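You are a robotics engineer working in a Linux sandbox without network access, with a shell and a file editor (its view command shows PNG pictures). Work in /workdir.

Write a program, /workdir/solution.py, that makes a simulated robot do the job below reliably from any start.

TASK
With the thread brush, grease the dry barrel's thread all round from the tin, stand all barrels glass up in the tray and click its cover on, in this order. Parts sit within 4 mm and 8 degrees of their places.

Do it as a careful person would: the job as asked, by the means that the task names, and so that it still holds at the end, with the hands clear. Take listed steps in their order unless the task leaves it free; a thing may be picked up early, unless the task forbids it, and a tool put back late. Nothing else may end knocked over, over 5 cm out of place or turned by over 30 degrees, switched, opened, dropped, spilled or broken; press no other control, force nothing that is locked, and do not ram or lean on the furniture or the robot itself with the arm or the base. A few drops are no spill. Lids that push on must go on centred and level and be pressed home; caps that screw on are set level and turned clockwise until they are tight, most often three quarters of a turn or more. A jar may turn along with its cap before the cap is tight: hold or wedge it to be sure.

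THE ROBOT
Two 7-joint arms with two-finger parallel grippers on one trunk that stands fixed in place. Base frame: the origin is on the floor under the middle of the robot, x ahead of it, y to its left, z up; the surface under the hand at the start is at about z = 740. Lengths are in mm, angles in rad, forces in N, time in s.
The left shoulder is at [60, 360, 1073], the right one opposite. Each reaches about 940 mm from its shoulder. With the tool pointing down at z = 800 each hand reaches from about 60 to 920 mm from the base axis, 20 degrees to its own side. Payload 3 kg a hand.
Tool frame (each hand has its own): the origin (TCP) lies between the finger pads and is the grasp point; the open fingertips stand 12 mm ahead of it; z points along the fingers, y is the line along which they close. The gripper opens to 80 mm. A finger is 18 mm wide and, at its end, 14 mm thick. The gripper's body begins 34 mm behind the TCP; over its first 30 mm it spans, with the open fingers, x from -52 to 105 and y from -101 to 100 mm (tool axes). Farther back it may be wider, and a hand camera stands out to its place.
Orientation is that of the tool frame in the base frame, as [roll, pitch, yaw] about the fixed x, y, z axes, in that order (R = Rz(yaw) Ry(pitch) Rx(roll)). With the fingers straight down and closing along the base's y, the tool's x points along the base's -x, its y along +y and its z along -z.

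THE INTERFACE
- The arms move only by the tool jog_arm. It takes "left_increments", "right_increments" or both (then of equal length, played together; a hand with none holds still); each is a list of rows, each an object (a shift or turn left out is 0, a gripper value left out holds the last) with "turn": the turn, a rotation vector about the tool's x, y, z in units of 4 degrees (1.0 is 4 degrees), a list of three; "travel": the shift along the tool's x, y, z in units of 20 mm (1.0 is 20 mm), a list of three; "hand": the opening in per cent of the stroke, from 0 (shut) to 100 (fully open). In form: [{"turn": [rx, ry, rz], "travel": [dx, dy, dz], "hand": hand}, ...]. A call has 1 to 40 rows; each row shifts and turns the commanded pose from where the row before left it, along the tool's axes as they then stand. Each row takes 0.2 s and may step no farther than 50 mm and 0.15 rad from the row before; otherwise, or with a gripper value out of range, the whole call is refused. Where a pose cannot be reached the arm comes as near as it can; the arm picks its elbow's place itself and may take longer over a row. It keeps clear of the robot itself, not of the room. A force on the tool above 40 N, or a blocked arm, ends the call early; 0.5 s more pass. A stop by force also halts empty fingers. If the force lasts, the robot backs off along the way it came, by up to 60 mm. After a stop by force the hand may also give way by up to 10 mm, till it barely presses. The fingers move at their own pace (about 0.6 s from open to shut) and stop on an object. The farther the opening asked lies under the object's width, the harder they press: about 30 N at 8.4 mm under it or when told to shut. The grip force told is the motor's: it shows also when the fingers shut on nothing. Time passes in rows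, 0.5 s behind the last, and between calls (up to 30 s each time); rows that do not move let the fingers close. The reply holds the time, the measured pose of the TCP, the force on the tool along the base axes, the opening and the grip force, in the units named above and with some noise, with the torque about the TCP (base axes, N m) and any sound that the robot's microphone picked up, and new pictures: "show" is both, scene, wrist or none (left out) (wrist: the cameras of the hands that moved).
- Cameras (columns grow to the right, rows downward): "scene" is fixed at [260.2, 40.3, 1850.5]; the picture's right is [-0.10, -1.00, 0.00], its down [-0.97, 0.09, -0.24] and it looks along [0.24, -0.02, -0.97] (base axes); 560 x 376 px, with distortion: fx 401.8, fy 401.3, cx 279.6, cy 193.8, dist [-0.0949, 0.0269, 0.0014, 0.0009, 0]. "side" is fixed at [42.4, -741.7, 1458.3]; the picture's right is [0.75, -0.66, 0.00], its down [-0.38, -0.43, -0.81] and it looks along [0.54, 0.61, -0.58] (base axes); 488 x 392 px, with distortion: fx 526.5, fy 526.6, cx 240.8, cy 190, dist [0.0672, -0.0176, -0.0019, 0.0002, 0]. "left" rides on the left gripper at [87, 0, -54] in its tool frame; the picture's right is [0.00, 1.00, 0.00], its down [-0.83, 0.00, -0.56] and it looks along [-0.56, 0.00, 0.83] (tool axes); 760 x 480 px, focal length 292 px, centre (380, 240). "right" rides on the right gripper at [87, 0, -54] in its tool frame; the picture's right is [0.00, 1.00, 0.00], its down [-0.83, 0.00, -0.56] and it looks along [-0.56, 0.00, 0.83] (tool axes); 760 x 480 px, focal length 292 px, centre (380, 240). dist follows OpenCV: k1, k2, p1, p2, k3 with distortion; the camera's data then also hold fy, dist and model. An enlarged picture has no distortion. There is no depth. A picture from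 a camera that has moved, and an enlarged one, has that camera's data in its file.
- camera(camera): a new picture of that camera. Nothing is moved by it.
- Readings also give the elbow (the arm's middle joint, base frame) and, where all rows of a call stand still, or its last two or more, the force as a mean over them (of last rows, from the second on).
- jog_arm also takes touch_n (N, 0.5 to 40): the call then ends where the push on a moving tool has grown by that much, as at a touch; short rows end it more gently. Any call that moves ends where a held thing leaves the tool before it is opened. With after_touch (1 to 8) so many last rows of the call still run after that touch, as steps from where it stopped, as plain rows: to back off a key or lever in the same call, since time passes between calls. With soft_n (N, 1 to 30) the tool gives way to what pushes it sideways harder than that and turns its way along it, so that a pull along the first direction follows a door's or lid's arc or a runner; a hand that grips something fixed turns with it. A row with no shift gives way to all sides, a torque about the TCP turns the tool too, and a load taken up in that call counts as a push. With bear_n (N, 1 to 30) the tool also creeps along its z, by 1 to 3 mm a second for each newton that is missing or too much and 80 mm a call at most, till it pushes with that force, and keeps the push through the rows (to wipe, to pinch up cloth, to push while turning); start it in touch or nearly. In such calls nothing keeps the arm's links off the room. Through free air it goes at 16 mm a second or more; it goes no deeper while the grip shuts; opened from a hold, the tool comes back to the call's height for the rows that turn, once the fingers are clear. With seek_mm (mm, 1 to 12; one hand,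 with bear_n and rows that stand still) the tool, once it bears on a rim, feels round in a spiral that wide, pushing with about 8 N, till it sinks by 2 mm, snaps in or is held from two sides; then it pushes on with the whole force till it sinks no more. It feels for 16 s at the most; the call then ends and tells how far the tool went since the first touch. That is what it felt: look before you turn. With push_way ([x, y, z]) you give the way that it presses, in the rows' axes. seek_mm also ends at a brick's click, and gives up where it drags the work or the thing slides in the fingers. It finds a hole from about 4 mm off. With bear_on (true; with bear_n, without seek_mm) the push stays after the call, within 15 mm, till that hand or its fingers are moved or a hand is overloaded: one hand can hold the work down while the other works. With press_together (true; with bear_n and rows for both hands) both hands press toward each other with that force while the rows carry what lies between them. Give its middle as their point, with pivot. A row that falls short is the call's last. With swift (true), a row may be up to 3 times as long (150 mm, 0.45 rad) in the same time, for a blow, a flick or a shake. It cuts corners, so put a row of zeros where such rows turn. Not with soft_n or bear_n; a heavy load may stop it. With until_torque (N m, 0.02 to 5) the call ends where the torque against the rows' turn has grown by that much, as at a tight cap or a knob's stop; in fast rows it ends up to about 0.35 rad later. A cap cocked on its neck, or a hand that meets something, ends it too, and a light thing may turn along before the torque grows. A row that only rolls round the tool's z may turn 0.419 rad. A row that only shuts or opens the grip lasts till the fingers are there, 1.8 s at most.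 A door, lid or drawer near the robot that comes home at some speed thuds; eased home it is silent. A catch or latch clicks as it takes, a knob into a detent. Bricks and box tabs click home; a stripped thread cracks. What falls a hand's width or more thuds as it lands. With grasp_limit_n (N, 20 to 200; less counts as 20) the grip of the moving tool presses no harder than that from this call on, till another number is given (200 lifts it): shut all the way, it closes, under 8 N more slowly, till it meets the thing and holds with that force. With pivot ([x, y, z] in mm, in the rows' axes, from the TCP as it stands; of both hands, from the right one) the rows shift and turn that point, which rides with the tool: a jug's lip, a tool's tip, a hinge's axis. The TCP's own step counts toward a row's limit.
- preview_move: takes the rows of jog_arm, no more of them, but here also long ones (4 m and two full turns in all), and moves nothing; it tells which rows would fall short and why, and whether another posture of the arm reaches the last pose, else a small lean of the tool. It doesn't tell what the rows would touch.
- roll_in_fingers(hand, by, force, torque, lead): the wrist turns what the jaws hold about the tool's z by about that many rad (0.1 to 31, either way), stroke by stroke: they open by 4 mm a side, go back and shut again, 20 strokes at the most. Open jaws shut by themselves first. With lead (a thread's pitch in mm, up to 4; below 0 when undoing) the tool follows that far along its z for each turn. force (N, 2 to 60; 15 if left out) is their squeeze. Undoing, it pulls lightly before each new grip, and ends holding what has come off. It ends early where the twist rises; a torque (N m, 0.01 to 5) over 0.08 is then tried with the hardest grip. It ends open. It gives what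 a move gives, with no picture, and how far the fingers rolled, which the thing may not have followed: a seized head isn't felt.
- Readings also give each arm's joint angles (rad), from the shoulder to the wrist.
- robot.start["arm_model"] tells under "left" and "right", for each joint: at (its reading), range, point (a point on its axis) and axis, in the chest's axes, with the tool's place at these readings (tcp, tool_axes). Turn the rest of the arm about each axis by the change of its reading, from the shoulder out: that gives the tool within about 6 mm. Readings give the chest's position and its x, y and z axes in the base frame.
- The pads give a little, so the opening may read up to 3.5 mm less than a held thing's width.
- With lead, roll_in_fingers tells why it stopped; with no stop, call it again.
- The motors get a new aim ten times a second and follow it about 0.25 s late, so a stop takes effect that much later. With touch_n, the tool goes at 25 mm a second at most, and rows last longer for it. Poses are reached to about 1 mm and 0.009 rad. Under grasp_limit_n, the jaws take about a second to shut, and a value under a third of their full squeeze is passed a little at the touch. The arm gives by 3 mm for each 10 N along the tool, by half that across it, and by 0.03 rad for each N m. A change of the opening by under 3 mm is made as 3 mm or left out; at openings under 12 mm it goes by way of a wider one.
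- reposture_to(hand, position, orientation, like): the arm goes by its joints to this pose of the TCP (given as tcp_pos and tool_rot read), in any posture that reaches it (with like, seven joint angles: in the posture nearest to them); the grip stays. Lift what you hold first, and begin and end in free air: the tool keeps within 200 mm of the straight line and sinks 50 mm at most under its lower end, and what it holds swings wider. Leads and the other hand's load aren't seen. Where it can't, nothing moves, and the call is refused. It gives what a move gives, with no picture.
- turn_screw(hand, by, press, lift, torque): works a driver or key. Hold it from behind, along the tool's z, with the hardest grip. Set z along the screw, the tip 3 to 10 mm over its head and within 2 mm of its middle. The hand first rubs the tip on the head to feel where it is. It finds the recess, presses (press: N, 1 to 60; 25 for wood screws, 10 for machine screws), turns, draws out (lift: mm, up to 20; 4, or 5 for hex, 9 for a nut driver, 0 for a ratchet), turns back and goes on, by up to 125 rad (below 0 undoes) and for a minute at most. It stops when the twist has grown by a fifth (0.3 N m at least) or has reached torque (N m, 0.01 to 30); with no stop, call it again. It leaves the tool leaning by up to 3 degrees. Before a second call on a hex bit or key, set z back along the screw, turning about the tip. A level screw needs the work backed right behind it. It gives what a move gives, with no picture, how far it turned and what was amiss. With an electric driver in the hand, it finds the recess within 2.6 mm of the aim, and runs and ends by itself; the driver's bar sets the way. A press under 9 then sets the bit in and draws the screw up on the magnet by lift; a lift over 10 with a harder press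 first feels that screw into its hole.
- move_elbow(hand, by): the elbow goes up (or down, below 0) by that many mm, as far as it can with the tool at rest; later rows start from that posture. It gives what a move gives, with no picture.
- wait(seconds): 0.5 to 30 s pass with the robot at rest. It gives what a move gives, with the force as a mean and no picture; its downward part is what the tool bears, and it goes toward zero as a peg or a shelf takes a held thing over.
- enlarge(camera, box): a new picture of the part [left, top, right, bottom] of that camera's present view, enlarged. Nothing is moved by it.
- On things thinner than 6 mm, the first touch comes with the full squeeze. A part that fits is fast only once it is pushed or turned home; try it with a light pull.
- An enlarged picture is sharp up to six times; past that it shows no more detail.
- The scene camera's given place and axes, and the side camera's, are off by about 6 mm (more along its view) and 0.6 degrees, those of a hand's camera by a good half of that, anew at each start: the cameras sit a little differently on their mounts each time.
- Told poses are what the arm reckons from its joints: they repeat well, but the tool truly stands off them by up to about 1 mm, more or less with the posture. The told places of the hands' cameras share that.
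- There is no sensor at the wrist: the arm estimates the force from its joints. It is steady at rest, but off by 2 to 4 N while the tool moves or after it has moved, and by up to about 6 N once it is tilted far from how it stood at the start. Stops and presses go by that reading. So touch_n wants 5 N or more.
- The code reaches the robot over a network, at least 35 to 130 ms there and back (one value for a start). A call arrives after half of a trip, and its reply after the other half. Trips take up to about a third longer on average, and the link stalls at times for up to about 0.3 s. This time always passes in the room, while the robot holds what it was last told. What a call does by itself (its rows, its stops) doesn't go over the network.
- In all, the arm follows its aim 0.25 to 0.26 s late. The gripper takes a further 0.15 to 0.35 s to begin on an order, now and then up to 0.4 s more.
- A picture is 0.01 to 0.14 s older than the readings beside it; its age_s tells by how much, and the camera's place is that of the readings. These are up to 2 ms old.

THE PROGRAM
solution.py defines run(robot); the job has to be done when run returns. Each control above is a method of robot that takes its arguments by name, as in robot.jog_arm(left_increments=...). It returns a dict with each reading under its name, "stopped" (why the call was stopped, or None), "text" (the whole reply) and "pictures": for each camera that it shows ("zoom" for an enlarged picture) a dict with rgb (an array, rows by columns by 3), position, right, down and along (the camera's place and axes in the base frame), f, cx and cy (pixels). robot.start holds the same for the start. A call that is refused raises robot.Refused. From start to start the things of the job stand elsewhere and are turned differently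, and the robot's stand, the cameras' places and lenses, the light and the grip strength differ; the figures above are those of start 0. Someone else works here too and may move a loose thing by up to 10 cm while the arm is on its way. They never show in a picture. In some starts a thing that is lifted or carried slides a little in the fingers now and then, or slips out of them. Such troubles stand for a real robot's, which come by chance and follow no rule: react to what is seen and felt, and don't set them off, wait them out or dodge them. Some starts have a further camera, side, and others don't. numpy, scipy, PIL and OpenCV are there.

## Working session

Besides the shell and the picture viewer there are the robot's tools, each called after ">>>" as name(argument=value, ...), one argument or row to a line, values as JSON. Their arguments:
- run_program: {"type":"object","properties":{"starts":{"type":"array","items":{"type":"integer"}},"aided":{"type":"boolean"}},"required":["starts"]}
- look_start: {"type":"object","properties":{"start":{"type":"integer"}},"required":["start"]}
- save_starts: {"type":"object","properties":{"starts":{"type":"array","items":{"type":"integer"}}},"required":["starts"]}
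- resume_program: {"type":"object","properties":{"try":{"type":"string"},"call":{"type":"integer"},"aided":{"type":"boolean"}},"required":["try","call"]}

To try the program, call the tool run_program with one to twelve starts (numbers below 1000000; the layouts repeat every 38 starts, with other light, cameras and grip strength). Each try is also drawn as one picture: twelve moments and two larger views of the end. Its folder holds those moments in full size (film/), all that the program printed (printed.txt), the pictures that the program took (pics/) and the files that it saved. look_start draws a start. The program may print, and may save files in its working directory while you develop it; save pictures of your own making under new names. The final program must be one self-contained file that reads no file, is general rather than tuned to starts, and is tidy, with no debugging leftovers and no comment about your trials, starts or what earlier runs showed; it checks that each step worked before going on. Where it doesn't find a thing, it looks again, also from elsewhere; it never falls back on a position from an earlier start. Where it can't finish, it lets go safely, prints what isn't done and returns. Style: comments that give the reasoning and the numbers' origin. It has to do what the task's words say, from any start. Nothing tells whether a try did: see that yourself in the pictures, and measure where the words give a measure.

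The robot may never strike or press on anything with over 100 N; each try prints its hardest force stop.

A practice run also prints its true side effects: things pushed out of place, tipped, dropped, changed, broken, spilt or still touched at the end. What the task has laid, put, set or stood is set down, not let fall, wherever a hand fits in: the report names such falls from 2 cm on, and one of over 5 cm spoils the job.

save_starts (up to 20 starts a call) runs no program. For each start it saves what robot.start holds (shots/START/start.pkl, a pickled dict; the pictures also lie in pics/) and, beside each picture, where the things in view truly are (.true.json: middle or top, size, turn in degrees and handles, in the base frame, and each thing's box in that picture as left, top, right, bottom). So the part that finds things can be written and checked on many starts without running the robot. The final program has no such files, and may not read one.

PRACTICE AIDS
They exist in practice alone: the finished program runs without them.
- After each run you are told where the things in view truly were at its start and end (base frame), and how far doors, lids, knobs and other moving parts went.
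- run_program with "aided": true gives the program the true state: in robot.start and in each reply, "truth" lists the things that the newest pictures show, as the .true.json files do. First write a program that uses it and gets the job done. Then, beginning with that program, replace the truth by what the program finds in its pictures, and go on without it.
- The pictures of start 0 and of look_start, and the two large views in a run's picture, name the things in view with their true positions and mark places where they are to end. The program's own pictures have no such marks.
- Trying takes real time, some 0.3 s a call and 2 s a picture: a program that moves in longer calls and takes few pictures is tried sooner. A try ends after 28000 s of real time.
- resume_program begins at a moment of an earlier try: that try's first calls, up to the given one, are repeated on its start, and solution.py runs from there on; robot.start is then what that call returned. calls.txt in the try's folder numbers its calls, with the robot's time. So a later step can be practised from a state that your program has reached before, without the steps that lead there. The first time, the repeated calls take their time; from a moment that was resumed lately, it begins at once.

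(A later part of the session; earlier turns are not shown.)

View /workdir/view/z0.png

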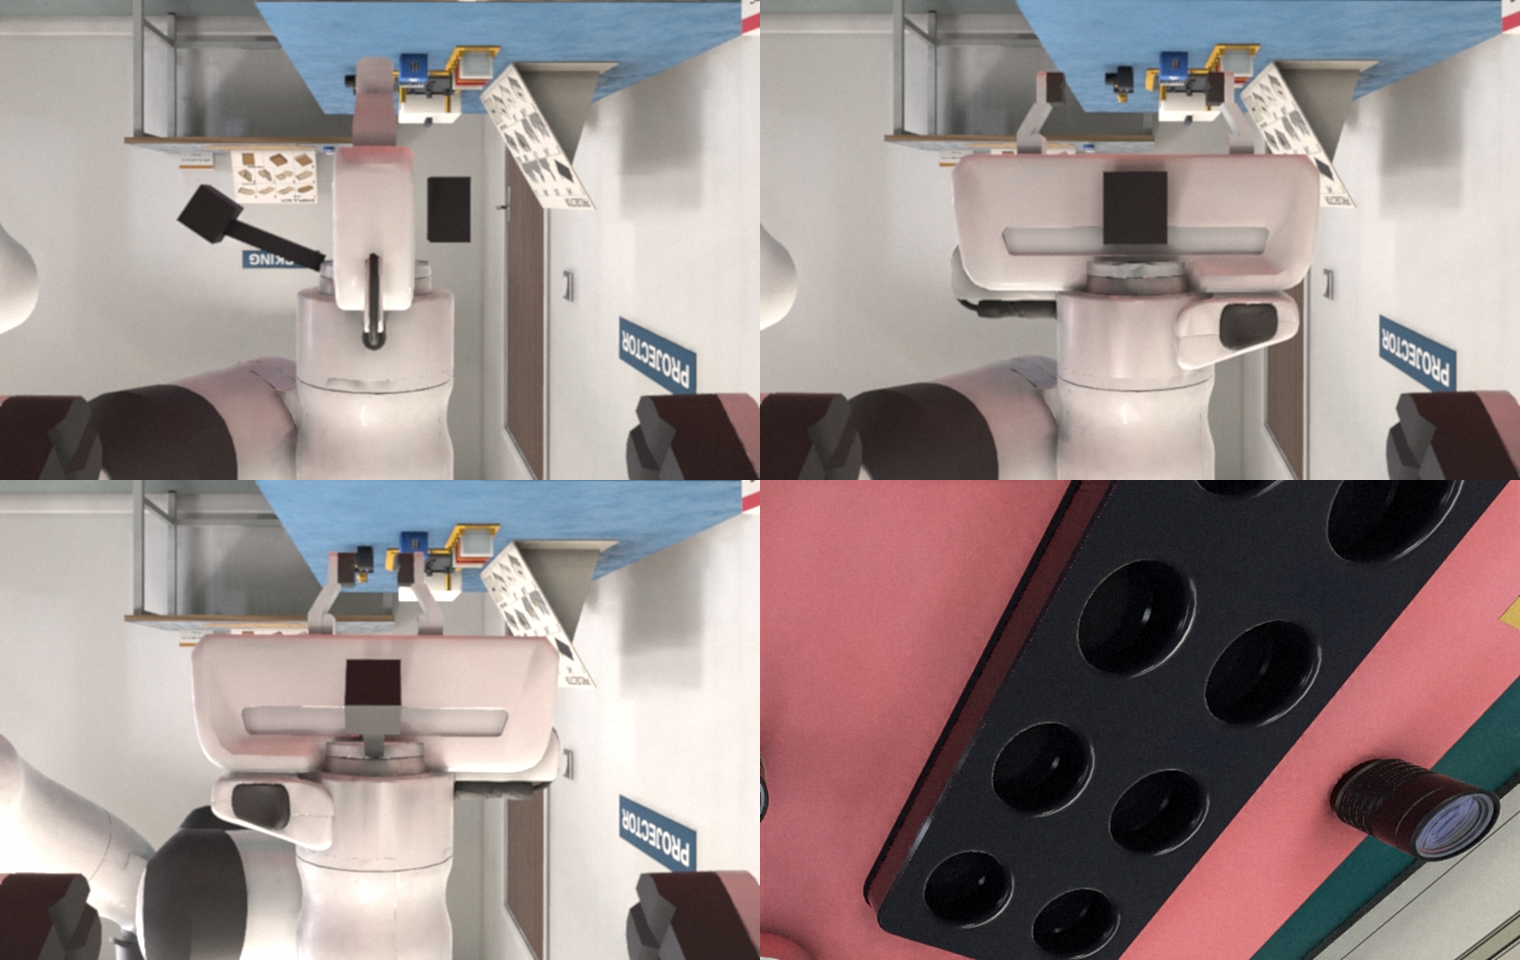

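```bash
cd /workdir
cat > lib0.py <<'E'
import numpy as np, pickle, time
from scipy.spatial.transform import Rotation as Rot
from PIL import Image
np.set_printoptions(suppress=True,precision=3,linewidth=150)
def rpy(r): return Rot.from_euler('xyz', r).as_matrix()
DOWN=np.array([[-1.,0,0],[0,1,0],[0,0,-1]])
def Rz(a): return Rot.from_rotvec([0,0,a]).as_matrix()
def Ry(a): return Rot.from_rotvec([0,a,0]).as_matrix()
def Rx(a): return Rot.from_rotvec([a,0,0]).as_matrix()
# pose = x,y,z,yaw,lean,roll ; lean>0: fingers point along heading (camera side low)
def ori(q): return Rz(q[3])@Ry(-q[4])@DOWN@Rz(q[5])
def P(p,yaw=0,lean=0,roll=0): return np.array([*p,yaw,lean,roll],float)
class Bot:
    def __init__(s,robot):
        s.r=robot; s.last=dict(robot.start); s.n=0
        s.q={h:P(s.pose(h)[0]) for h in('left','right')}
    def pose(s,h): return np.array(s.last[h+'_tcp_pos'],float), rpy(s.last[h+'_tool_rot'])
    def rows(s,h,qs,hand=None,step=40,astep=0.13,n=None):
        p0,R0=s.pose(h); q0=s.q[h].copy(); q0[:3]=p0
        out=[]
        for q1 in qs:
            m=n or int(max(1,np.ceil(np.linalg.norm((q1-q0)[:3])/step),np.ceil(np.linalg.norm((q1-q0)[3:])/astep)))
            for i in range(1,m+1):
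                q=q0+(q1-q0)*i/m; R=ori(q)
                row={'travel':(R0.T@(q[:3]-p0)/20).tolist(),'turn':(np.degrees(Rot.from_matrix(R0.T@R).as_rotvec())/4).tolist()}
                if hand is not None: row['hand']=hand/0.8
                out.append(row); p0,R0=q[:3],R
            q0=q1
        return out
    def jog(s,h,rows,**k):
        r=s.r.jog_arm(**{h+'_increments':rows},**k); s.last.update(r); return r
    def go(s,h,*qs,hand=None,step=40,astep=0.13,rest=0,say=True,**k):
        rows=s.rows(h,qs,hand,step,astep)+[{}]*rest
        while rows:
            r=s.jog(h,rows[:40],**k); rows=rows[40:]
            if r['stopped']: break
        s.q[h]=qs[-1].copy()
        if say: s.say(h,r)
        return r
    def say(s,h,r):
        p,Q=s.pose(h); q=s.q[h]
        extra=[l for l in r['text'].split('\n') if l and not l.startswith(('left_','right_','t:','chest')) and 'joints allow' not in l]
        print(h,np.round(q,2),'err',np.round(p-q[:3],1),np.round(Rot.from_matrix(Q@ori(q).T).as_rotvec(),3),r['stopped'],'F',r[h+'_wrist_force'],'w',r[h+'_gripper_width'],r[h+'_finger_force'],'t',r['t'],extra or '')
    def zoom(s,cam,box):
        return s.r.enlarge(camera=cam,box=[int(b) for b in box])['pictures']['zoom']
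    def cam(s,h):
        p,R=s.pose(h); C=R@np.array([[0,1,0],[-0.8272,0,-0.5619],[-0.5619,0,0.8272]]).T
        return dict(position=p+R@[87,0,-54],right=C[:,0],down=C[:,1],along=C[:,2],f=292.1,cx=380,cy=240)
    def peek(s,h,t,half):
        c=s.cam(h); t=np.array(t,float); u=project(c,t); w=min(240,half*c['f']/((t-c['position'])@c['along']))
        u=np.clip(u,[w*760/480,w],[760-w*760/480,480-w])
        return s.zoom(h,[u[0]-w*760/480,u[1]-w,u[0]+w*760/480,u[1]+w])
    def look(s,h,target,back,up,yaw=0,half=45,lean=0):
        q=P([0,0,0],yaw,lean); t=np.array(target,float)
        q[:3]=t+Rz(yaw)@np.array([-back,0,up])-ori(q)@[87,0,-54.]
        s.go(h,q,rest=2)
        return s.peek(h,t,half)
def project(c,P):
    d=np.array(P,float)-c['position']
    z=d@c['along']
    return np.stack([c['cx']+c['f']*(d@c['right'])/z, c['cy']+c['f']*(d@c['down'])/z],-1)
E
cat > solution.py <<'E'
exec(open('/workdir/lib0.py').read())
def run(robot):
    t0=time.time()
    b=Bot(robot)
    h='right'
    for q in (P((500,-150,900)),P((600,-100,880),0.8),P((700,-200,860),-0.5,0.3)):
        b.go(h,q)
        for i in range(3): b.say(h,b.jog(h,[{}]))
        r=robot.wait(seconds=1); b.last.update(r); b.say(h,r)
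        for i in range(3): b.go(h,q)
        for i in range(2): b.go(h,q,rest=3)
    print('time',time.time()-t0)
    b.go(h,P((500,-300,950)))
    for th in (0,15,30,45):
      for flip in (0,1):
        ok=[]
        for d in range(780,920,10):
            q=P([60+d*np.cos(.3),-360+d*np.sin(.3),784],0.3+flip*np.pi,np.radians(th)*(1-2*flip))
            r=robot.preview_move(right_increments=b.rows(h,[q],step=100,astep=.3))
            if d in(780,900) and th==0 and not flip: print(r)
            ok.append((d,r['text'][:14]))
        print(th,flip,ok)
    print('time',time.time()-t0)
    for yaw in (0,1.57,-1.4):
        b.look(h,(590,-45,774),70,170,yaw,half=75 if yaw==0 else 110)
    b.look(h,(590,-45,774),10,190,0,half=75)
    for yaw in (0,1.57,-1.4):
        b.look(h,(517,-193,772),80,150,yaw,half=45)
    for yaw in (0,1.57,-1.2):
        b.look(h,(420,-95,772),80,150,yaw,half=75 if yaw==0 else 115)
    for yaw in (0,1.57,-1.57):
        b.look(h,(575,-422,760),70,190,yaw-0.17,half=75 if yaw==0 else 115)
    b.look(h,(575,-422,760),250,100,0,half=70,lean=0.5)
    b.look(h,(427,76,770),200,70,0,half=22,lean=0.5)
    b.go(h,P((400,-100,900),0.,0.3))
    b.look(h,(590,-125,765),200,90,1.57,half=35,lean=0.5)
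    b.look(h,(420,-150,768),160,70,1.57,half=25,lean=0.5)
    b.go(h,P((400,-200,900),0,0))
    print('time',time.time()-t0)
E
```

```text
(no output)
```

>>> run_program(
  starts=[0],
  aided=true,
)

```text
start 0: the program crashed; ended at 115 s after 177 calls; force stops 0; side effects: none; picture: runs/006_start0/film.png
truly, at the start (base frame, mm): thread brush middle [420.0, -95.0, 774.0], turned 90.0 degrees; dry barrel middle [692.0, -39.0, 770.0], turned -128.0 degrees; small blister tray middle [590.0, -45.0, 763.0], turned -90.0 degrees; finished barrel middle [427.0, 76.0, 770.0], turned 19.0 degrees; finished barrel middle [493.0, 280.0, 770.0], turned -170.0 degrees; finished barrel middle [499.0, 26.0, 770.0], turned -10.0 degrees; finished barrel middle [677.0, 278.0, 770.0], turned -40.0 degrees; finished barrel middle [476.0, -104.0, 770.0], turned -99.0 degrees; finished barrel middle [708.0, 184.0, 770.0], turned -34.0 degrees; finished barrel middle [586.0, 253.0, 770.0], turned -30.0 degrees; small clear cover middle [575.0, -422.0, 762.0], turned 80.0 degrees; grease tin middle [517.0, -193.0, 762.0], turned -81.0 degrees; lot hole plate middle [575.0, 165.0, 754.0], turned -94.0 degrees; tray leaflet middle [860.0, 80.0, 873.0], turned -96.0 degrees
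truly, at the end (base frame, mm): thread brush middle [420.0, -95.0, 774.0], turned 90.0 degrees; dry barrel middle [692.0, -39.0, 770.0], turned -128.0 degrees; small blister tray middle [590.0, -45.0, 763.0], turned -90.0 degrees; finished barrel middle [427.0, 76.0, 770.0], turned 19.0 degrees; finished barrel middle [493.0, 280.0, 770.0], turned -170.0 degrees; finished barrel middle [499.0, 26.0, 770.0], turned -10.0 degrees; finished barrel middle [677.0, 278.0, 770.0], turned -40.0 degrees; finished barrel middle [476.0, -104.0, 770.0], turned -99.0 degrees; finished barrel middle [708.0, 184.0, 770.0], turned -34.0 degrees; finished barrel middle [586.0, 253.0, 770.0], turned -30.0 degrees; small clear cover middle [575.0, -422.0, 762.0], turned 80.0 degrees; grease tin middle [517.0, -193.0, 762.0], turned -81.0 degrees; lot hole plate middle [575.0, 165.0, 754.0], turned -94.0 degrees; tray leaflet middle [860.0, 80.0, 873.0], turned -96.0 degrees
[0.1, -0.7, -1.0] w 79.9 0.1 t 69.3 
right [ 518.19 -199.9   868.     -1.4     0.      0.  ] err [-0.3 -0.6 -0.4] [ 0.005 -0.001 -0.004] None F [0.6, 0.2, -0.5] w 79.9 0.1 t 75.0 
right [427. -95. 868.   0.   0.   0.] err [-0.5  0.5 -0.2] [-0.004  0.005  0.001] None F [0.6, -1.2, -0.6] w 79.9 0.0 t 78.3 
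right [420.01 -88.   868.     1.57   0.     0.  ] err [ 0.4  0.1 -0.6] [ 0.003 -0.004  0.001] None F [0.6, 0.7, -0.1] w 79.9 0.1 t 82.1 
right [ 422.54 -101.52  868.     -1.2     0.      0.  ] err [-0.3 -1.  -0.4] [-0.003 -0.005  0.002] None F [0.5, -0.3, -0.8] w 79.9 0.1 t 87.6 
right [ 591.75 -424.88  896.     -0.17    0.      0.  ] err [-0.4 -0.  -2. ] [ 0.005  0.006 -0.001] None F [-0.2, 0.3, -1.6] w 79.9 0.1 t 90.7 
right [ 577.89 -405.25  896.      1.4     0.      0.  ] err [0.5 0.7 0.1] [-0.003 -0.001 -0.002] None F [0.0, 0.1, -1.2] w 79.9 0.0 t 94.4 
right [ 572.14 -438.76  896.     -1.74    0.      0.  ] err [ 0.3 -0.2  0.2] [0.    0.002 0.001] None F [0.3, 0.7, -0.5] w 79.9 0.0 t 100.5 
right [ 427.24 -422.    854.32    0.      0.5     0.  ] err [-0.2 -0.1 -0. ] [-0.001 -0.003 -0.004] None F [-1.3, 1.1, -1.4] w 79.9 0.1 t 106.2 
right [329.24  76.   834.32   0.     0.5    0.  ] err [-1.8 -0.4  2. ] [0.003 0.001 0.003] None F [-0.6, -0.4, -2.4] w 79.9 0.1 t 109.9 
right [ 400.  -100.   900.     0.     0.3    0. ] err [ 0.3 -0.3  0.6] [ 0.002 -0.    -0.   ] None F [-0.6, 0.7, -1.3] w 79.9 0.1 t 111.8 
right [ 589.92 -222.76  849.32    1.57    0.5     0.  ] err [-40.9  26.2   9.5] [-0.044  0.004 -0.332] None F [-0.4, 0.4, -1.1] w 79.9 0.0 t 114.8 ['right hand out of reach, approached as far as the arm can: row 11 (row 11: joint 6, 7 at its end (1 is at the shoulder); short by 14.0 mm and 0.087 rad)']
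Traceback (most recent call last):
  File "solution.py", line 37, in run
    b.look(h,(420,-150,768),160,70,1.57,half=25,lean=0.5)
    ~~~~~~^^^^^^^^^^^^^^^^^^^^^^^^^^^^^^^^^^^^^^^^^^^^^^^
  File "<string>", line 56, in look
  File "<string>", line 35, in go
  File "<string>", line 31, in jog
Refused: row 1 steps farther than a row can; nothing moved
```

```bash
cd /workdir; cat runs/006_start0/printed.txt | cut -c1-420
```

```text
right [ 500. -150.  900.    0.    0.    0.] err [-0.5 -0.2 -0.1] [ 0.001 -0.002 -0.001] None F [-0.5, -1.0, 0.4] w 79.9 0.1 t 1.8 
right [ 500. -150.  900.    0.    0.    0.] err [-0.2 -0.3  0.1] [ 0.001 -0.    -0.001] None F [-0.5, -1.0, 0.4] w 79.9 0.0 t 2.6 
right [ 500. -150.  900.    0.    0.    0.] err [-0.2 -0.2  0.1] [ 0.001 -0.    -0.001] None F [-0.4, -1.0, 0.4] w 79.9 0.1 t 3.4 
right [ 500. -150.  900.    0.    0.    0.] err [-0.1 -0.2  0.2] [ 0.001 -0.    -0.001] None F [-0.4, -1.0, 0.4] w 79.9 0.1 t 4.2 
right [ 500. -150.  900.    0.    0.    0.] err [-0.2 -0.2  0.2] [ 0.001 -0.    -0.001] None F [-0.5, -1.0, 0.5] w 79.9 0.1 t 5.8 
right [ 500. -150.  900.    0.    0.    0.] err [-0.1 -0.2 -0.4] [ 0.001 -0.    -0.001] None F [-0.4, -1.1, 0.5] w 79.9 0.1 t 6.6 
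right [ 500. -150.  900.    0.    0.    0.] err [-0.2 -0.2  0.2] [ 0.001 -0.    -0.001] None F [-1.0, -0.7, -0.2] w 79.9 0.3 t 7.4 
right [ 500. -150.  900.    0.    0.    0.] err [0.8 0.4 0.1] [ 0.001 -0.    -0.001] None F [-0.8, -0.5, -0.5] w 79.9 0.0 t 8.2 
right [ 500. -150.  900.    0.    0.    0.] err [-0.5  0.3 -0.6] [ 0.001 -0.    -0.001] None F [-0.4, -0.2, -0.6] w 79.9 0.1 t 9.6 
right [ 500. -150.  900.    0.    0.    0.] err [ 0.6 -0.8  0.4] [ 0.001 -0.    -0.001] None F [-0.1, 0.4, -0.9] w 79.9 0.1 t 11.0 
right [ 600.  -100.   880.     0.8    0.     0. ] err [-0.8  0.7  0. ] [-0.004 -0.004  0.005] None F [0.2, 0.3, -1.4] w 79.9 0.0 t 13.2 
right [ 600.  -100.   880.     0.8    0.     0. ] err [-0.8  0.4  0. ] [-0.003 -0.003  0.003] None F [0.2, 0.6, -1.1] w 79.9 0.1 t 13.9 
right [ 600.  -100.   880.     0.8    0.     0. ] err [-0.8  0.4  0. ] [-0.003 -0.003  0.003] None F [0.1, 0.6, -1.1] w 79.9 0.0 t 14.8 
right [ 600.  -100.   880.     0.8    0.     0. ] err [-0.8  0.4  0. ] [-0.003 -0.003  0.003] None F [0.2, 0.7, -1.1] w 79.9 0.0 t 15.6 
right [ 600.  -100.   880.     0.8    0.     0. ] err [-0.8  0.4  0. ] [-0.003 -0.003  0.003] None F [0.2, 0.6, -1.1] w 79.9 0.0 t 17.2 
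right [ 600.  -100.   880.     0.8    0.     0. ] err [0.7 0.1 0.2] [-0.002  0.005  0.003] None F [0.4, 0.4, -0.2] w 79.9 0.1 t 18.0 
right [ 600.  -100.   880.     0.8    0.     0. ] err [-0.5  0.3  0.3] [ 0.005 -0.005  0.003] None F [0.7, 0.8, -0.7] w 79.9 0.2 t 18.8 
right [ 600.  -100.   880.     0.8    0.     0. ] err [ 0.2 -0.1 -0.4] [-0.002  0.005 -0.005] None F [0.8, -0.6, -1.2] w 79.9 0.2 t 19.6 
right [ 600.  -100.   880.     0.8    0.     0. ] err [ 0.1 -0.1 -0.4] [-0.004 -0.004  0.003] None F [0.1, -0.5, -0.6] w 79.9 0.0 t 21.0 
right [ 600.  -100.   880.     0.8    0.     0. ] err [-0.2  0.   0. ] [0.007 0.004 0.003] None F [0.2, -1.0, -0.5] w 79.9 0.1 t 22.4 
right [ 700.  -200.   860.    -0.5    0.3    0. ] err [-0.6 -0.6  0.4] [-0.002 -0.001 -0.003] None F [-0.3, 0.4, -0.7] w 79.9 0.1 t 25.2 
right [ 700.  -200.   860.    -0.5    0.3    0. ] err [-0.6 -0.7  0.7] [-0.005 -0.002 -0.002] None F [-0.3, 0.2, -0.8] w 79.9 0.1 t 26.0 
right [ 700.  -200.   860.    -0.5    0.3    0. ] err [-0.6 -0.7  0.7] [-0.005 -0.002  0.   ] None F [-0.3, 0.2, -0.8] w 79.9 0.1 t 26.8 
right [ 700.  -200.   860.    -0.5    0.3    0. ] err [-0.6 -0.7  0.7] [-0.005 -0.002  0.   ] None F [-0.3, 0.2, -0.9] w 79.9 0.1 t 27.5 
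right [ 700.  -200.   860.    -0.5    0.3    0. ] err [-0.6 -0.7  0.7] [-0.005 -0.002  0.   ] None F [-0.2, 0.2, -0.8] w 79.9 0.1 t 29.1 
right [ 700.  -200.   860.    -0.5    0.3    0. ] err [ 0.5 -0.2 -0.6] [ 0.003 -0.002 -0.002] None F [0.3, -1.3, -1.2] w 79.9 0.1 t 30.1 
right [ 700.  -200.   860.    -0.5    0.3    0. ] err [-0.4  0.2  1. ] [-0.003  0.007 -0.001] None F [-0.8, -0.4, -0.9] w 79.9 0.1 t 30.9 
right [ 700.  -200.   860.    -0.5    0.3    0. ] err [ 0.2  0.2 -0.3] [-0.002 -0.005 -0.   ] None F [-0.5, -0.4, -0.7] w 79.9 0.0 t 31.7 
right [ 700.  -200.   860.    -0.5    0.3    0. ] err [ 0.1 -0.1 -0.4] [-0.002 -0.003 -0.001] None F [-0.5, -0.4, -0.6] w 79.9 0.1 t 33.1 
right [ 700.  -200.   860.    -0.5    0.3    0. ] err [ 0.1 -0.3  0.4] [ 0.008  0.004 -0.001] None F [0.1, 0.2, -0.5] w 79.9 0.1 t 34.5 
time 19.094807386398315
right [ 500. -300.  950.    0.    0.    0.] err [-0.7  0.4 -0.2] [-0.002 -0.002  0.   ] None F [0.2, 0.0, -1.4] w 79.9 0.1 t 36.6 
{'stopped': None, 'text': 'every row is in reach', 'every row is in reach': '', 'truth': [{'name': 'thread brush', 'centre': [420.0, -95.0, 774.0], 'size': [210.0, 9.0, 8.0], 'yaw': 90.0, 'tilt': 0, 'foot_top_z': [769.0, 779.0]}, {'name': 'dry barrel', 'centre': [692.0, -39.0, 770.0], 'size': [24.0, 24.0, 36.0], 'yaw': -128.0, 'tilt': 0, 'foot_top_z': [752.0, 788.0]}, {'name': 'small blister tray', 'centre': [590.0, 
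{'stopped': None, 'text': 'right hand would fall short: row 5 (row 5: the arm is stretched; short by 102.0 mm and 0.07 rad; no clear posture reaches the last pose from here)', 'right hand would fall short': 'row 5 (row 5: the arm is stretched; short by 102.0 mm and 0.07 rad; no clear posture reaches the last pose from here)', 'truth': [{'name': 'thread brush', 'centre': [420.0, -95.0, 774.0], 'size': [210.0, 9.0, 8.0
0 0 [(780, 'every row is i'), (790, 'every row is i'), (800, 'every row is i'), (810, 'right hand wou'), (820, 'right hand wou'), (830, 'right hand wou'), (840, 'right hand wou'), (850, 'right hand wou'), (860, 'right hand wou'), (870, 'right hand wou'), (880, 'right hand wou'), (890, 'right hand wou'), (900, 'right hand wou'), (910, 'right hand wou')]
0 1 [(780, 'every row is i'), (790, 'every row is i'), (800, 'every row is i'), (810, 'right hand wou'), (820, 'right hand wou'), (830, 'right hand wou'), (840, 'right hand wou'), (850, 'right hand wou'), (860, 'right hand wou'), (870, 'right hand wou'), (880, 'right hand wou'), (890, 'right hand wou'), (900, 'right hand wou'), (910, 'right hand wou')]
15 0 [(780, 'every row is i'), (790, 'every row is i'), (800, 'every row is i'), (810, 'every row is i'), (820, 'every row is i'), (830, 'every row is i'), (840, 'every row is i'), (850, 'every row is i'), (860, 'right hand wou'), (870, 'right hand wou'), (880, 'right hand wou'), (890, 'right hand wou'), (900, 'right hand wou'), (910, 'right hand wou')]
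15 1 [(780, 'every row is i'), (790, 'every row is i'), (800, 'every row is i'), (810, 'every row is i'), (820, 'every row is i'), (830, 'every row is i'), (840, 'every row is i'), (850, 'every row is i'), (860, 'right hand wou'), (870, 'right hand wou'), (880, 'right hand wou'), (890, 'right hand wou'), (900, 'right hand wou'), (910, 'right hand wou')]
30 0 [(780, 'every row is i'), (790, 'every row is i'), (800, 'every row is i'), (810, 'every row is i'), (820, 'every row is i'), (830, 'every row is i'), (840, 'every row is i'), (850, 'every row is i'), (860, 'every row is i'), (870, 'every row is i'), (880, 'every row is i'), (890, 'right hand wou'), (900, 'right hand wou'), (910, 'right hand wou')]
30 1 [(780, 'every row is i'), (790, 'every row is i'), (800, 'every row is i'), (810, 'every row is i'), (820, 'every row is i'), (830, 'every row is i'), (840, 'every row is i'), (850, 'every row is i'), (860, 'every row is i'), (870, 'every row is i'), (880, 'every row is i'), (890, 'right hand wou'), (900, 'right hand wou'), (910, 'right hand wou')]
45 0 [(780, 'every row is i'), (790, 'every row is i'), (800, 'every row is i'), (810, 'every row is i'), (820, 'every row is i'), (830, 'every row is i'), (840, 'every row is i'), (850, 'every row is i'), (860, 'every row is i'), (870, 'every row is i'), (880, 'every row is i'), (890, 'every row is i'), (900, 'every row is i'), (910, 'right hand wou')]
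45 1 [(780, 'every row is i'), (790, 'every row is i'), (800, 'every row is i'), (810, 'every row is i'), (820, 'every row is i'), (830, 'every row is i'), (840, 'every row is i'), (850, 'every row is i'), (860, 'every row is i'), (870, 'every row is i'), (880, 'every row is i'), (890, 'every row is i'), (900, 'every row is i'), (910, 'right hand wou')]
time 45.54854917526245
right [607. -45. 890.   0.   0.   0.] err [ 0.5  0.1 -0.5] [-0.002 -0.     0.   ] None F [0.1, 0.8, 0.1] w 79.9 0.1 t 50.6 
right [590.01 -28.   890.     1.57   0.     0.  ] err [ 0.2 -0.1 -0.1] [-0.002 -0.001 -0.002] None F [-0.3, -0.7, 0.1] w 79.9 0.0 t 54.3 
right [592.89 -61.75 890.    -1.4    0.     0.  ] err [ 0.1  0.4 -0.9] [ 0.005 -0.001  0.003] None F [-0.7, -0.1, -0.4] w 79.9 0.2 t 60.0 
right [667. -45. 910.   0.   0.   0.] err [-0.2 -0.5  0.6] [-0.002  0.003 -0.002] None F [-1.0, 0.2, -0.9] w 79.9 0.0 t 63.3 
right [ 524. -193.  868.    0.    0.    0.] err [ 0.1 -0.2 -0.4] [ 0.     0.001 -0.002] None F [0.0, 0.2, -0.7] w 79.9 0.1 t 65.6 
right [ 517.01 -186.    868.      1.57    0.      0.  ] err [ 0.4  0.8 -0.9] [-0.005 -0.002  0.003] None F [0.1, -0.7, -1.0] w 79.9 0.1 t 69.3 
right [ 518.19 -199.9   868.     -1.4     0.      0.  ] err [-0.3 -0.6 -0.4] [ 0.005 -0.001 -0.004] None F [0.6, 0.2, -0.5] w 79.9 0.1 t 75.0 
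right [427. -95. 868.   0.   0.   0.] err [-0.5  0.5 -0.2] [-0.004  0.005  0.001] None F [0.6, -1.2, -0.6] w 79.9 0.0 t 78.3 
right [420.01 -88.   868.     1.57   0.     0.  ] err [ 0.4  0.1 -0.6] [ 0.003 -0.004  0.001] None F [0.6, 0.7, -0.1] w 79.9 0.1 t 82.1 
right [ 422.54 -101.52  868.     -1.2     0.      0.  ] err [-0.3 -1.  -0.4] [-0.003 -0.005  0.002] None F [0.5, -0.3, -0.8] w 79.9 0.1 t 87.6 
right [ 591.75 -424.88  896.     -0.17    0.      0.  ] err [-0.4 -0.  -2. ] [ 0.005  0.006 -0.001] None F [-0.2, 0.3, -1.6] w 79.9 0.1 t 90.7 
right [ 577.89 -405.25  896.      1.4     0.      0.  ] err [0.5 0.7 0.1] [-0.003 -0.001 -0.002] None F [0.0, 0.1, -1.2] w 79.9 0.0 t 94.4 
right [ 572.14 -438.76  896.     -1.74    0.      0.  ] err [ 0.3 -0.2  0.2] [0.    0.002 0.001] None F [0.3, 0.7, -0.5] w 79.9 0.0 t 100.5 
right [ 427.24 -422.    854.32    0.      0.5     0.  ] err [-0.2 -0.1 -0. ] [-0.001 -0.003 -0.004] None F [-1.3, 1.1, -1.4] w 79.9 0.1 t 106.2 
right [329.24  76.   834.32   0.     0.5    0.  ] err [-1.8 -0.4  2. ] [0.003 0.001 0.003] None F [-0.6, -0.4, -2.4] w 79.9 0.1 t 109.9 
right [ 400.  -100.   900.     0.     0.3    0. ] err [ 0.3 -0.3  0.6] [ 0.002 -0.    -0.   ] None F [-0.6, 0.7, -1.3] w 79.9 0.1 t 111.8 
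right [ 589.92 -222.76  849.32    1.57    0.5     0.  ] err [-40.9  26.2   9.5] [-0.044  0.004 -0.332] None F [-0.4, 0.4, -1.1] w 79.9 0.0 t 114.8 ['right hand out of reach, approached as far as the arm can: row 11 (row 11: joint 6, 7 at its end (1 is at the shoulder); short by 14.0 mm and 0.087 rad)']
Traceback (most recent call last):
  File "solution.py", line 37, in run
    b.look(h,(420,-150,768),160,70,1.57,half=25,lean=0.5)
    ~~~~~~^^^^^^^^^^^^^^^^^^^^^^^^^^^^^^^^^^^^^^^^^^^^^^^
  File "<string>", line 56, in look
  File "<string>", line 35, in go
  File "<string>", line 31, in jog
Refused: row 1 steps farther than a row can; nothing moved
```

```bash
cd /workdir; cat > sheet.py <<'E'
import sys,glob
from PIL import Image, ImageDraw
def sheet(fs,out,cols=2,scale=1.0):
    ims=[Image.open(f).convert('RGB') for f in fs]
    w=int(max(i.size[0] for i in ims)*scale);h=int(max(i.size[1] for i in ims)*scale)
    S=Image.new('RGB',(w*cols,h*((len(ims)+cols-1)//cols)))
    for i,(f,im) in enumerate(zip(fs,ims)):
        im=im.resize((int(im.size[0]*scale),int(im.size[1]*scale)),Image.LANCZOS)
        ImageDraw.Draw(im).text((3,3),f.split('/')[-1],fill=(255,255,0))
        S.paste(im,((i%cols)*w,(i//cols)*h))
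    S.save(out)
if __name__=='__main__':
    sheet(sys.argv[4:],sys.argv[1],int(sys.argv[2]),float(sys.argv[3]))
E
ls runs/006_start0/pics/*zoom.png | xargs -n1 basename | tr '\n' ' '; fs=($(ls runs/006_start0/pics/*zoom.png)); python3 sheet.py view/a.png 2 1 ${fs[1]} ${fs[3]} ${fs[10]} ${fs[11]} ${fs[13]} ${fs[14]}
```

```text
154_zoom.png 156_zoom.png 159_zoom.png 161_zoom.png 164_zoom.png 166_zoom.png 169_zoom.png 171_zoom.png 174_zoom.png 177_zoom.png 179_zoom.png 182_zoom.png 185_zoom.png 188_zoom.png 190_zoom.png 194_zoom.png 
```

View /workdir/view/a.png

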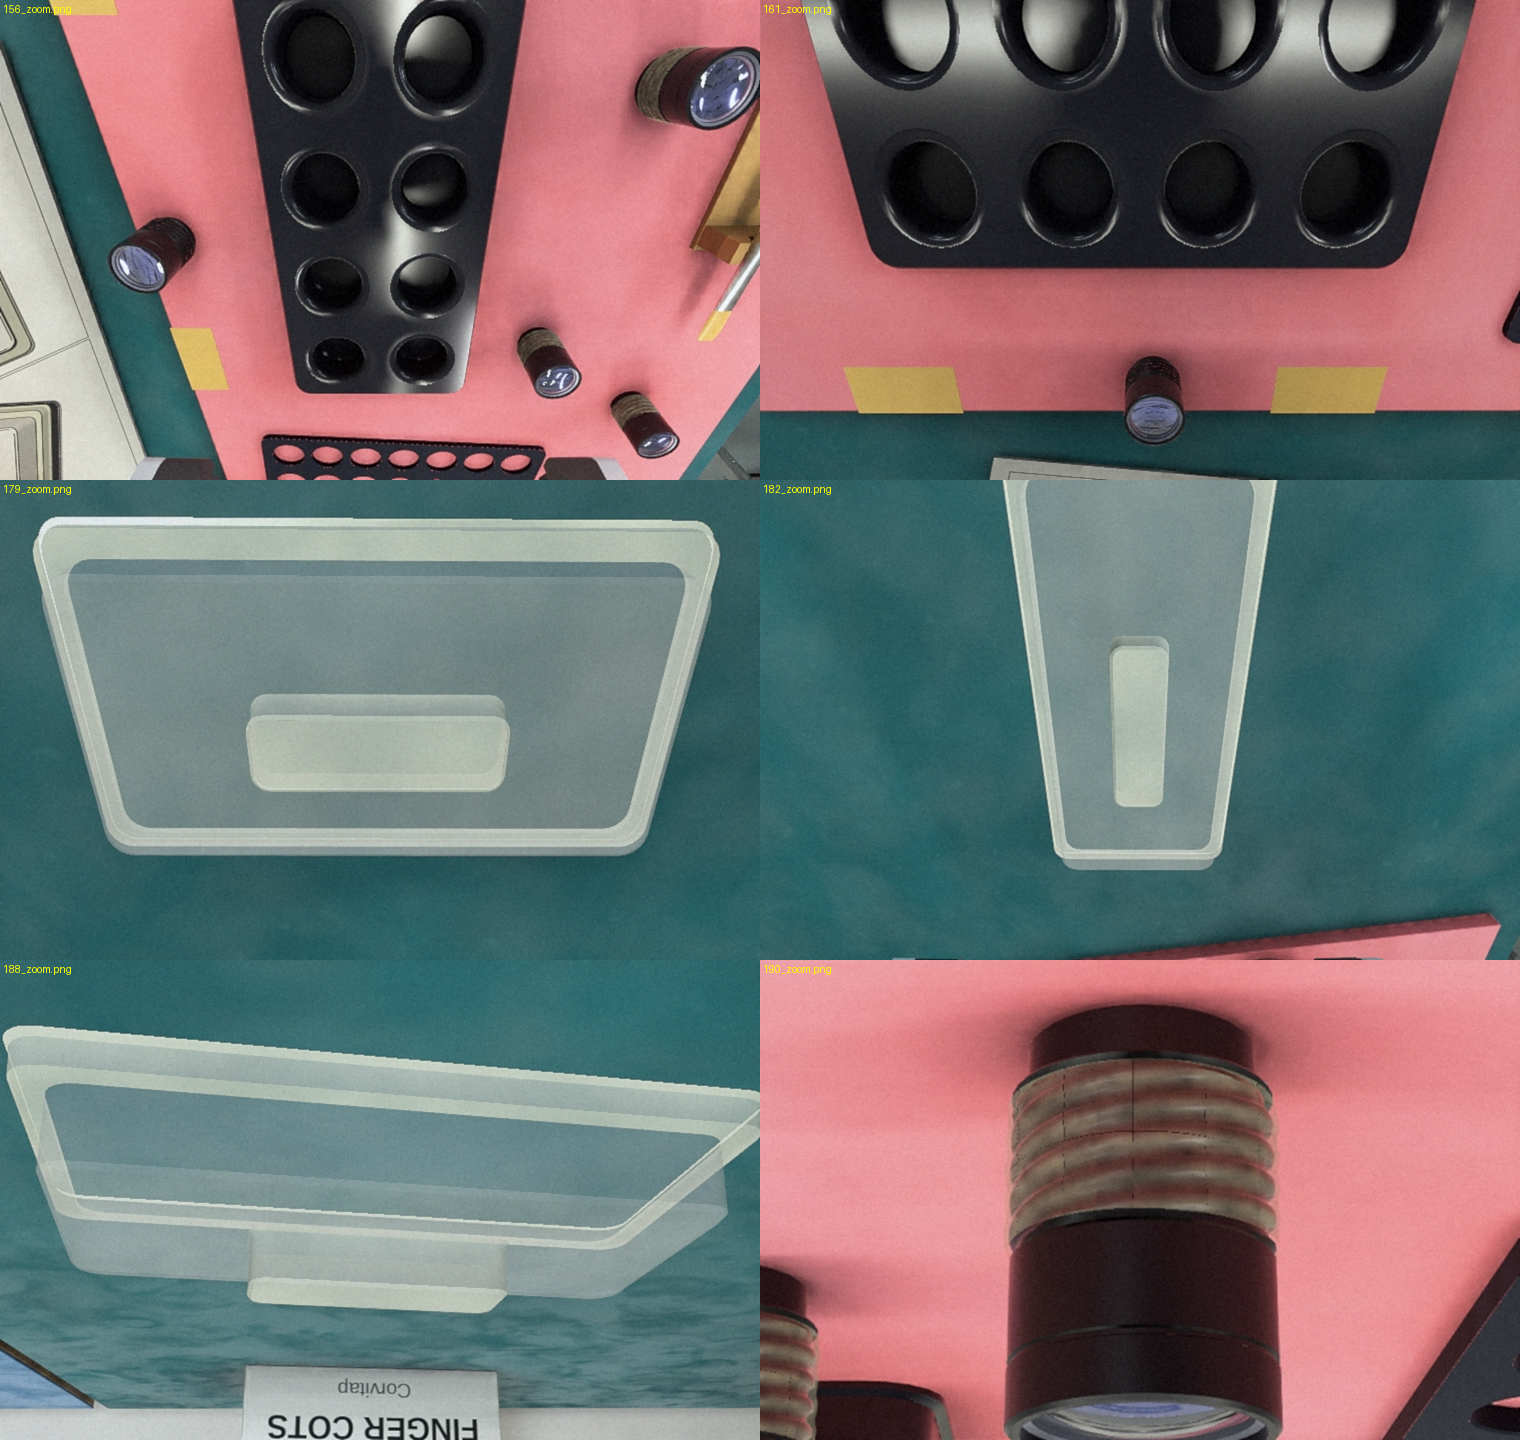

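```bash
cd /workdir; cat > vis0.py <<'E'
import numpy as np, cv2, json
from PIL import Image
from scipy.spatial.transform import Rotation as Rot
from scipy.optimize import least_squares
from scipy.ndimage import map_coordinates
np.set_printoptions(suppress=True,precision=3,linewidth=150)
def load(f):
    d=json.load(open(f.replace('.png','.json'))); d['rgb']=np.array(Image.open(f).convert('RGB')); return d
class View:
    def __init__(s,d,off=np.zeros(6)):
        s.rgb=d['rgb']; s.f=d['f']; s.c=np.array([d['cx'],d['cy']],float)
        s.p0=np.array(d['position'],float); s.C0=np.array([d['right'],d['down'],d['along']],float).T
        s.set(off)
    def set(s,off):
        s.p=s.p0+s.C0@off[:3]; s.C=s.C0@Rot.from_rotvec(np.radians(off[3:])).as_matrix()
    def px(s,P):
        d=(np.asarray(P,float)-s.p)@s.C
        return s.c+s.f*d[...,:2]/d[...,2:]-0.5
    def onz(s,u,z):
        u=np.asarray(u,float); d=np.concatenate([(u+0.5-s.c)/s.f,np.ones(u.shape[:-1]+(1,))],-1)@s.C.T
        return s.p+d*((z-s.p[2])/d[...,2:])
def ring(r,z,n=48):
    a=np.arange(n)*2*np.pi/n; return np.stack([r*np.cos(a),r*np.sin(a),np.full(n,z*1.)],1)
def rrect(L,W,r,z):
    a=np.concatenate([np.linspace(0,np.pi/2,7)+k*np.pi/2 for k in range(4)])
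    sx=np.repeat([1,-1,-1,1],7); sy=np.repeat([1,1,-1,-1],7)
    return np.stack([sx*(L/2-r)+r*np.cos(a),sy*(W/2-r)+r*np.sin(a),np.full(28,z*1.)],1)
def place(P,x,y,a,z=0):
    c,s=np.cos(a),np.sin(a); return P@np.array([[c,s,0],[-s,c,0],[0,0,1]])+[x,y,z]
def edges(v,P,chan,reach,thr=4,gap=5):
    u=v.px(P); h=cv2.convexHull(u.astype(np.float32),returnPoints=False)[:,0]
    I=[];J=[];T=[]
    for i,j in zip(h,np.roll(h,-1)):
        n=max(1,int(np.linalg.norm(u[i]-u[j])/gap)); I+=[i]*n;J+=[j]*n;T+=list((np.arange(n)+.5)/n)
    I,J,T=np.array(I),np.array(J),np.array(T)[:,None]
    m=v.px(P[I]*(1-T)+P[J]*T); d=u[J]-u[I]; n=np.stack([d[:,1],-d[:,0]],1); n/=np.linalg.norm(n,axis=1,keepdims=True)+1e-9
    n*=np.sign(((m-u.mean(0))*n).sum(1,keepdims=True))
    s=np.arange(-reach-1,reach+1.01,.5); q=m[:,None]+s[None,:,None]*n[:,None]
    prof=map_coordinates(chan,[q[...,1],q[...,0]],order=1,mode='nearest')
    g=prof[:,4:]-prof[:,:-4]; s=s[2:-2]
    k=np.clip(g.argmax(1),1,len(s)-2); r=np.arange(len(k))
    a,b,c=g[r,k-1],g[r,k],g[r,k+1]
    o=s[k]+.25*np.clip((a-c)/(a-2*b+c-1e-9),-2,2)
    H,W=chan.shape
    ok=(b>thr)&(b>=a)&(b>=c)&(m[:,0]>3)&(m[:,0]<W-4)&(m[:,1]>3)&(m[:,1]<H-4)
    return I[ok],J[ok],T[ok],n[ok],(m+o[:,None]*n)[ok]
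E
cat > meas.py <<'E'
from vis0 import *
import glob
fs=sorted(glob.glob('runs/006_start0/pics/*zoom.png'))
V=[View(load(f)) for f in fs]; V4=[View(load(f)) for f in sorted(glob.glob('runs/004_start0/pics/*zoom.png'))[:7]]
dark=lambda v:cv2.GaussianBlur(v.rgb.max(2).astype(np.float32),(0,0),1)
light=lambda v:-cv2.GaussianBlur(v.rgb[...,0].astype(np.float32),(0,0),1)
grey=lambda v:cv2.GaussianBlur(v.rgb[...,0].astype(np.float32)-v.rgb[...,1],(0,0),1)
x=dict(o0=0,o1=0,o2=0,o3=0,o4=0,o5=0,tx=590,ty=-45,ta=-np.pi/2,L0=188,W0=98,r0=9,z0=2,L1=181,W1=91,r1=7,z1=22,
 cx=575,cy=-422,ca=np.radians(80),cL0=195,cW0=105,cr0=8,cL1=193,cW1=103,cz1=9,cL2=176,cW2=86,cr2=7,cz2=30,
 nx=517,ny=-193,nr=30.5,bx=692,by=-39,br=12,fr=10,fz=4.5)
K=list(x); x0=np.array([x[k] for k in K],float)
def tray(p): return place(np.vstack([rrect(p['L0'],p['W0'],p['r0'],0),rrect(p['L0'],p['W0'],p['r0'],p['z0']),rrect(p['L1'],p['W1'],p['r1'],p['z1'])]),p['tx'],p['ty'],p['ta'],752)
def cover(p): return place(np.vstack([rrect(p['cL0'],p['cW0'],p['cr0'],0),rrect(p['cL1'],p['cW1'],p['cr0'],p['cz1']),rrect(p['cL2'],p['cW2'],p['cr2'],p['cz2'])]),p['cx'],p['cy'],p['ca'],740)
def barrel(p): return place(np.vstack([ring(p['fr'],0),ring(p['br'],p['fz']),ring(p['br'],36)]),p['bx'],p['by'],0,752)
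obs=[(V[i],tray,dark(V[i])) for i in (0,1,2,3,15)]+[(V4[2],tray,dark(V4[2]))]+[(V[i],cover,light(V[i])) for i in (10,11,12)]+[(V4[6],cover,light(V4[6]))]+[(v,barrel,dark(v)) for v in (V[1],V[3],V4[0])]
p=x0.copy()
for reach in (16,10,5,3,3):
    d=dict(zip(K,p)); E=[]
    for v,m,ch in obs:
        v.set(p[:6]); E.append(edges(v,m(d),ch,reach,thr=8))
    def res(p,split=False):
        d=dict(zip(K,p)); out=[]
        for (v,m,ch),(I,J,T,n,e) in zip(obs,E):
            v.set(p[:6]); P=m(d); Q=P[I]*(1-T)+P[J]*T
            out.append(((v.px(Q)-e)*n).sum(1)*((Q-v.p)@v.C[:,2])/v.f)
        return out if split else np.concatenate(out+[(p-x0)*.02])
    p=least_squares(res,p,loss='soft_l1',f_scale=.15).x
    print(reach,[round(float(np.median(abs(r))),2) for r in res(p,True)])
print({k:round(float(a),3) for k,a in zip(K,p)})
np.save('off0.npy',p[:6])
d=dict(zip(K,p))
def ortho(v,x,y,a,z,L,W,s=4):
    v.set(p[:6]); gx,gy=np.meshgrid(np.arange(-L/2,L/2,1/s),np.arange(-W/2,W/2,1/s))
    u=v.px(place(np.stack([gx,gy,0*gx],-1),x,y,a,z)).astype(np.float32)
    im=cv2.remap(v.rgb,u[...,0],u[...,1],cv2.INTER_LINEAR)
    return im
def grid(im,s=4,step=10):
    im=im.copy();H,W=im.shape[:2]
    for k in range(-30,31):
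        X=int(W/2+k*step*s);Y=int(H/2+k*step*s)
        if 0<=X<W: im[::4,X]=(0,255,0) if k else (255,255,0)
        if 0<=Y<H: im[Y,::4]=(0,255,0) if k else (255,255,0)
    return im
g=lambda im:(255*(im/255.)**.5).astype(np.uint8)
A=[grid(g(ortho(v,d['tx'],d['ty'],d['ta'],752+d['z1'],200,110))) for v in (V[0],V[1])]
B=[grid(ortho(v,d['cx'],d['cy'],d['ca'],785,200,110)) for v in (V[10],V[11])]
Cc=[grid(ortho(v,420,-95,np.pi/2,774,228.5,62.8,3.5),3.5) for v in (V[7],V[8])]
Cc=[cv2.resize(c,(800,220)) for c in Cc]
Image.fromarray(np.vstack([np.hstack(A),np.hstack(B),np.hstack(Cc)])).save('view/a.png')
E
python3 meas.py
```

```text
16 [0.05, 0.12, 0.11, 0.05, 0.02, 0.06, 0.05, 0.04, 0.04, 0.06, 0.26, 0.21, 0.32]
10 [0.06, 0.14, 0.1, 0.07, 0.05, 0.06, 0.05, 0.04, 0.03, 0.04, 0.1, 0.13, 0.16]
5 [0.06, 0.14, 0.07, 0.08, 0.02, 0.06, 0.05, 0.04, 0.04, 0.04, 0.09, 0.14, 0.12]
3 [0.04, 0.15, 0.08, 0.07, 0.02, 0.05, 0.05, 0.03, 0.03, 0.04, 0.1, 0.15, 0.12]
3 [0.04, 0.16, 0.09, 0.05, 0.02, 0.04, 0.05, 0.04, 0.03, 0.04, 0.09, 0.15, 0.12]
{'o0': -0.52, 'o1': -2.0, 'o2': 6.141, 'o3': 0.175, 'o4': 0.403, 'o5': -0.088, 'tx': 589.001, 'ty': -42.438, 'ta': -1.567, 'L0': 193.877, 'W0': 98.734, 'r0': 9.788, 'z0': -0.105, 'L1': 178.871, 'W1': 95.787, 'r1': 8.222, 'z1': 20.678, 'cx': 574.415, 'cy': -422.881, 'ca': 1.398, 'cL0': 195.484, 'cW0': 105.236, 'cr0': 8.298, 'cL1': 191.141, 'cW1': 101.536, 'cz1': 9.19, 'cL2': 173.634, 'cW2': 83.448, 'cr2': 8.159, 'cz2': 29.155, 'nx': 517.0, 'ny': -193.0, 'nr': 30.5, 'bx': 690.712, 'by': -39.511, 'br': 11.812, 'fr': 10.007, 'fz': 5.342}
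```

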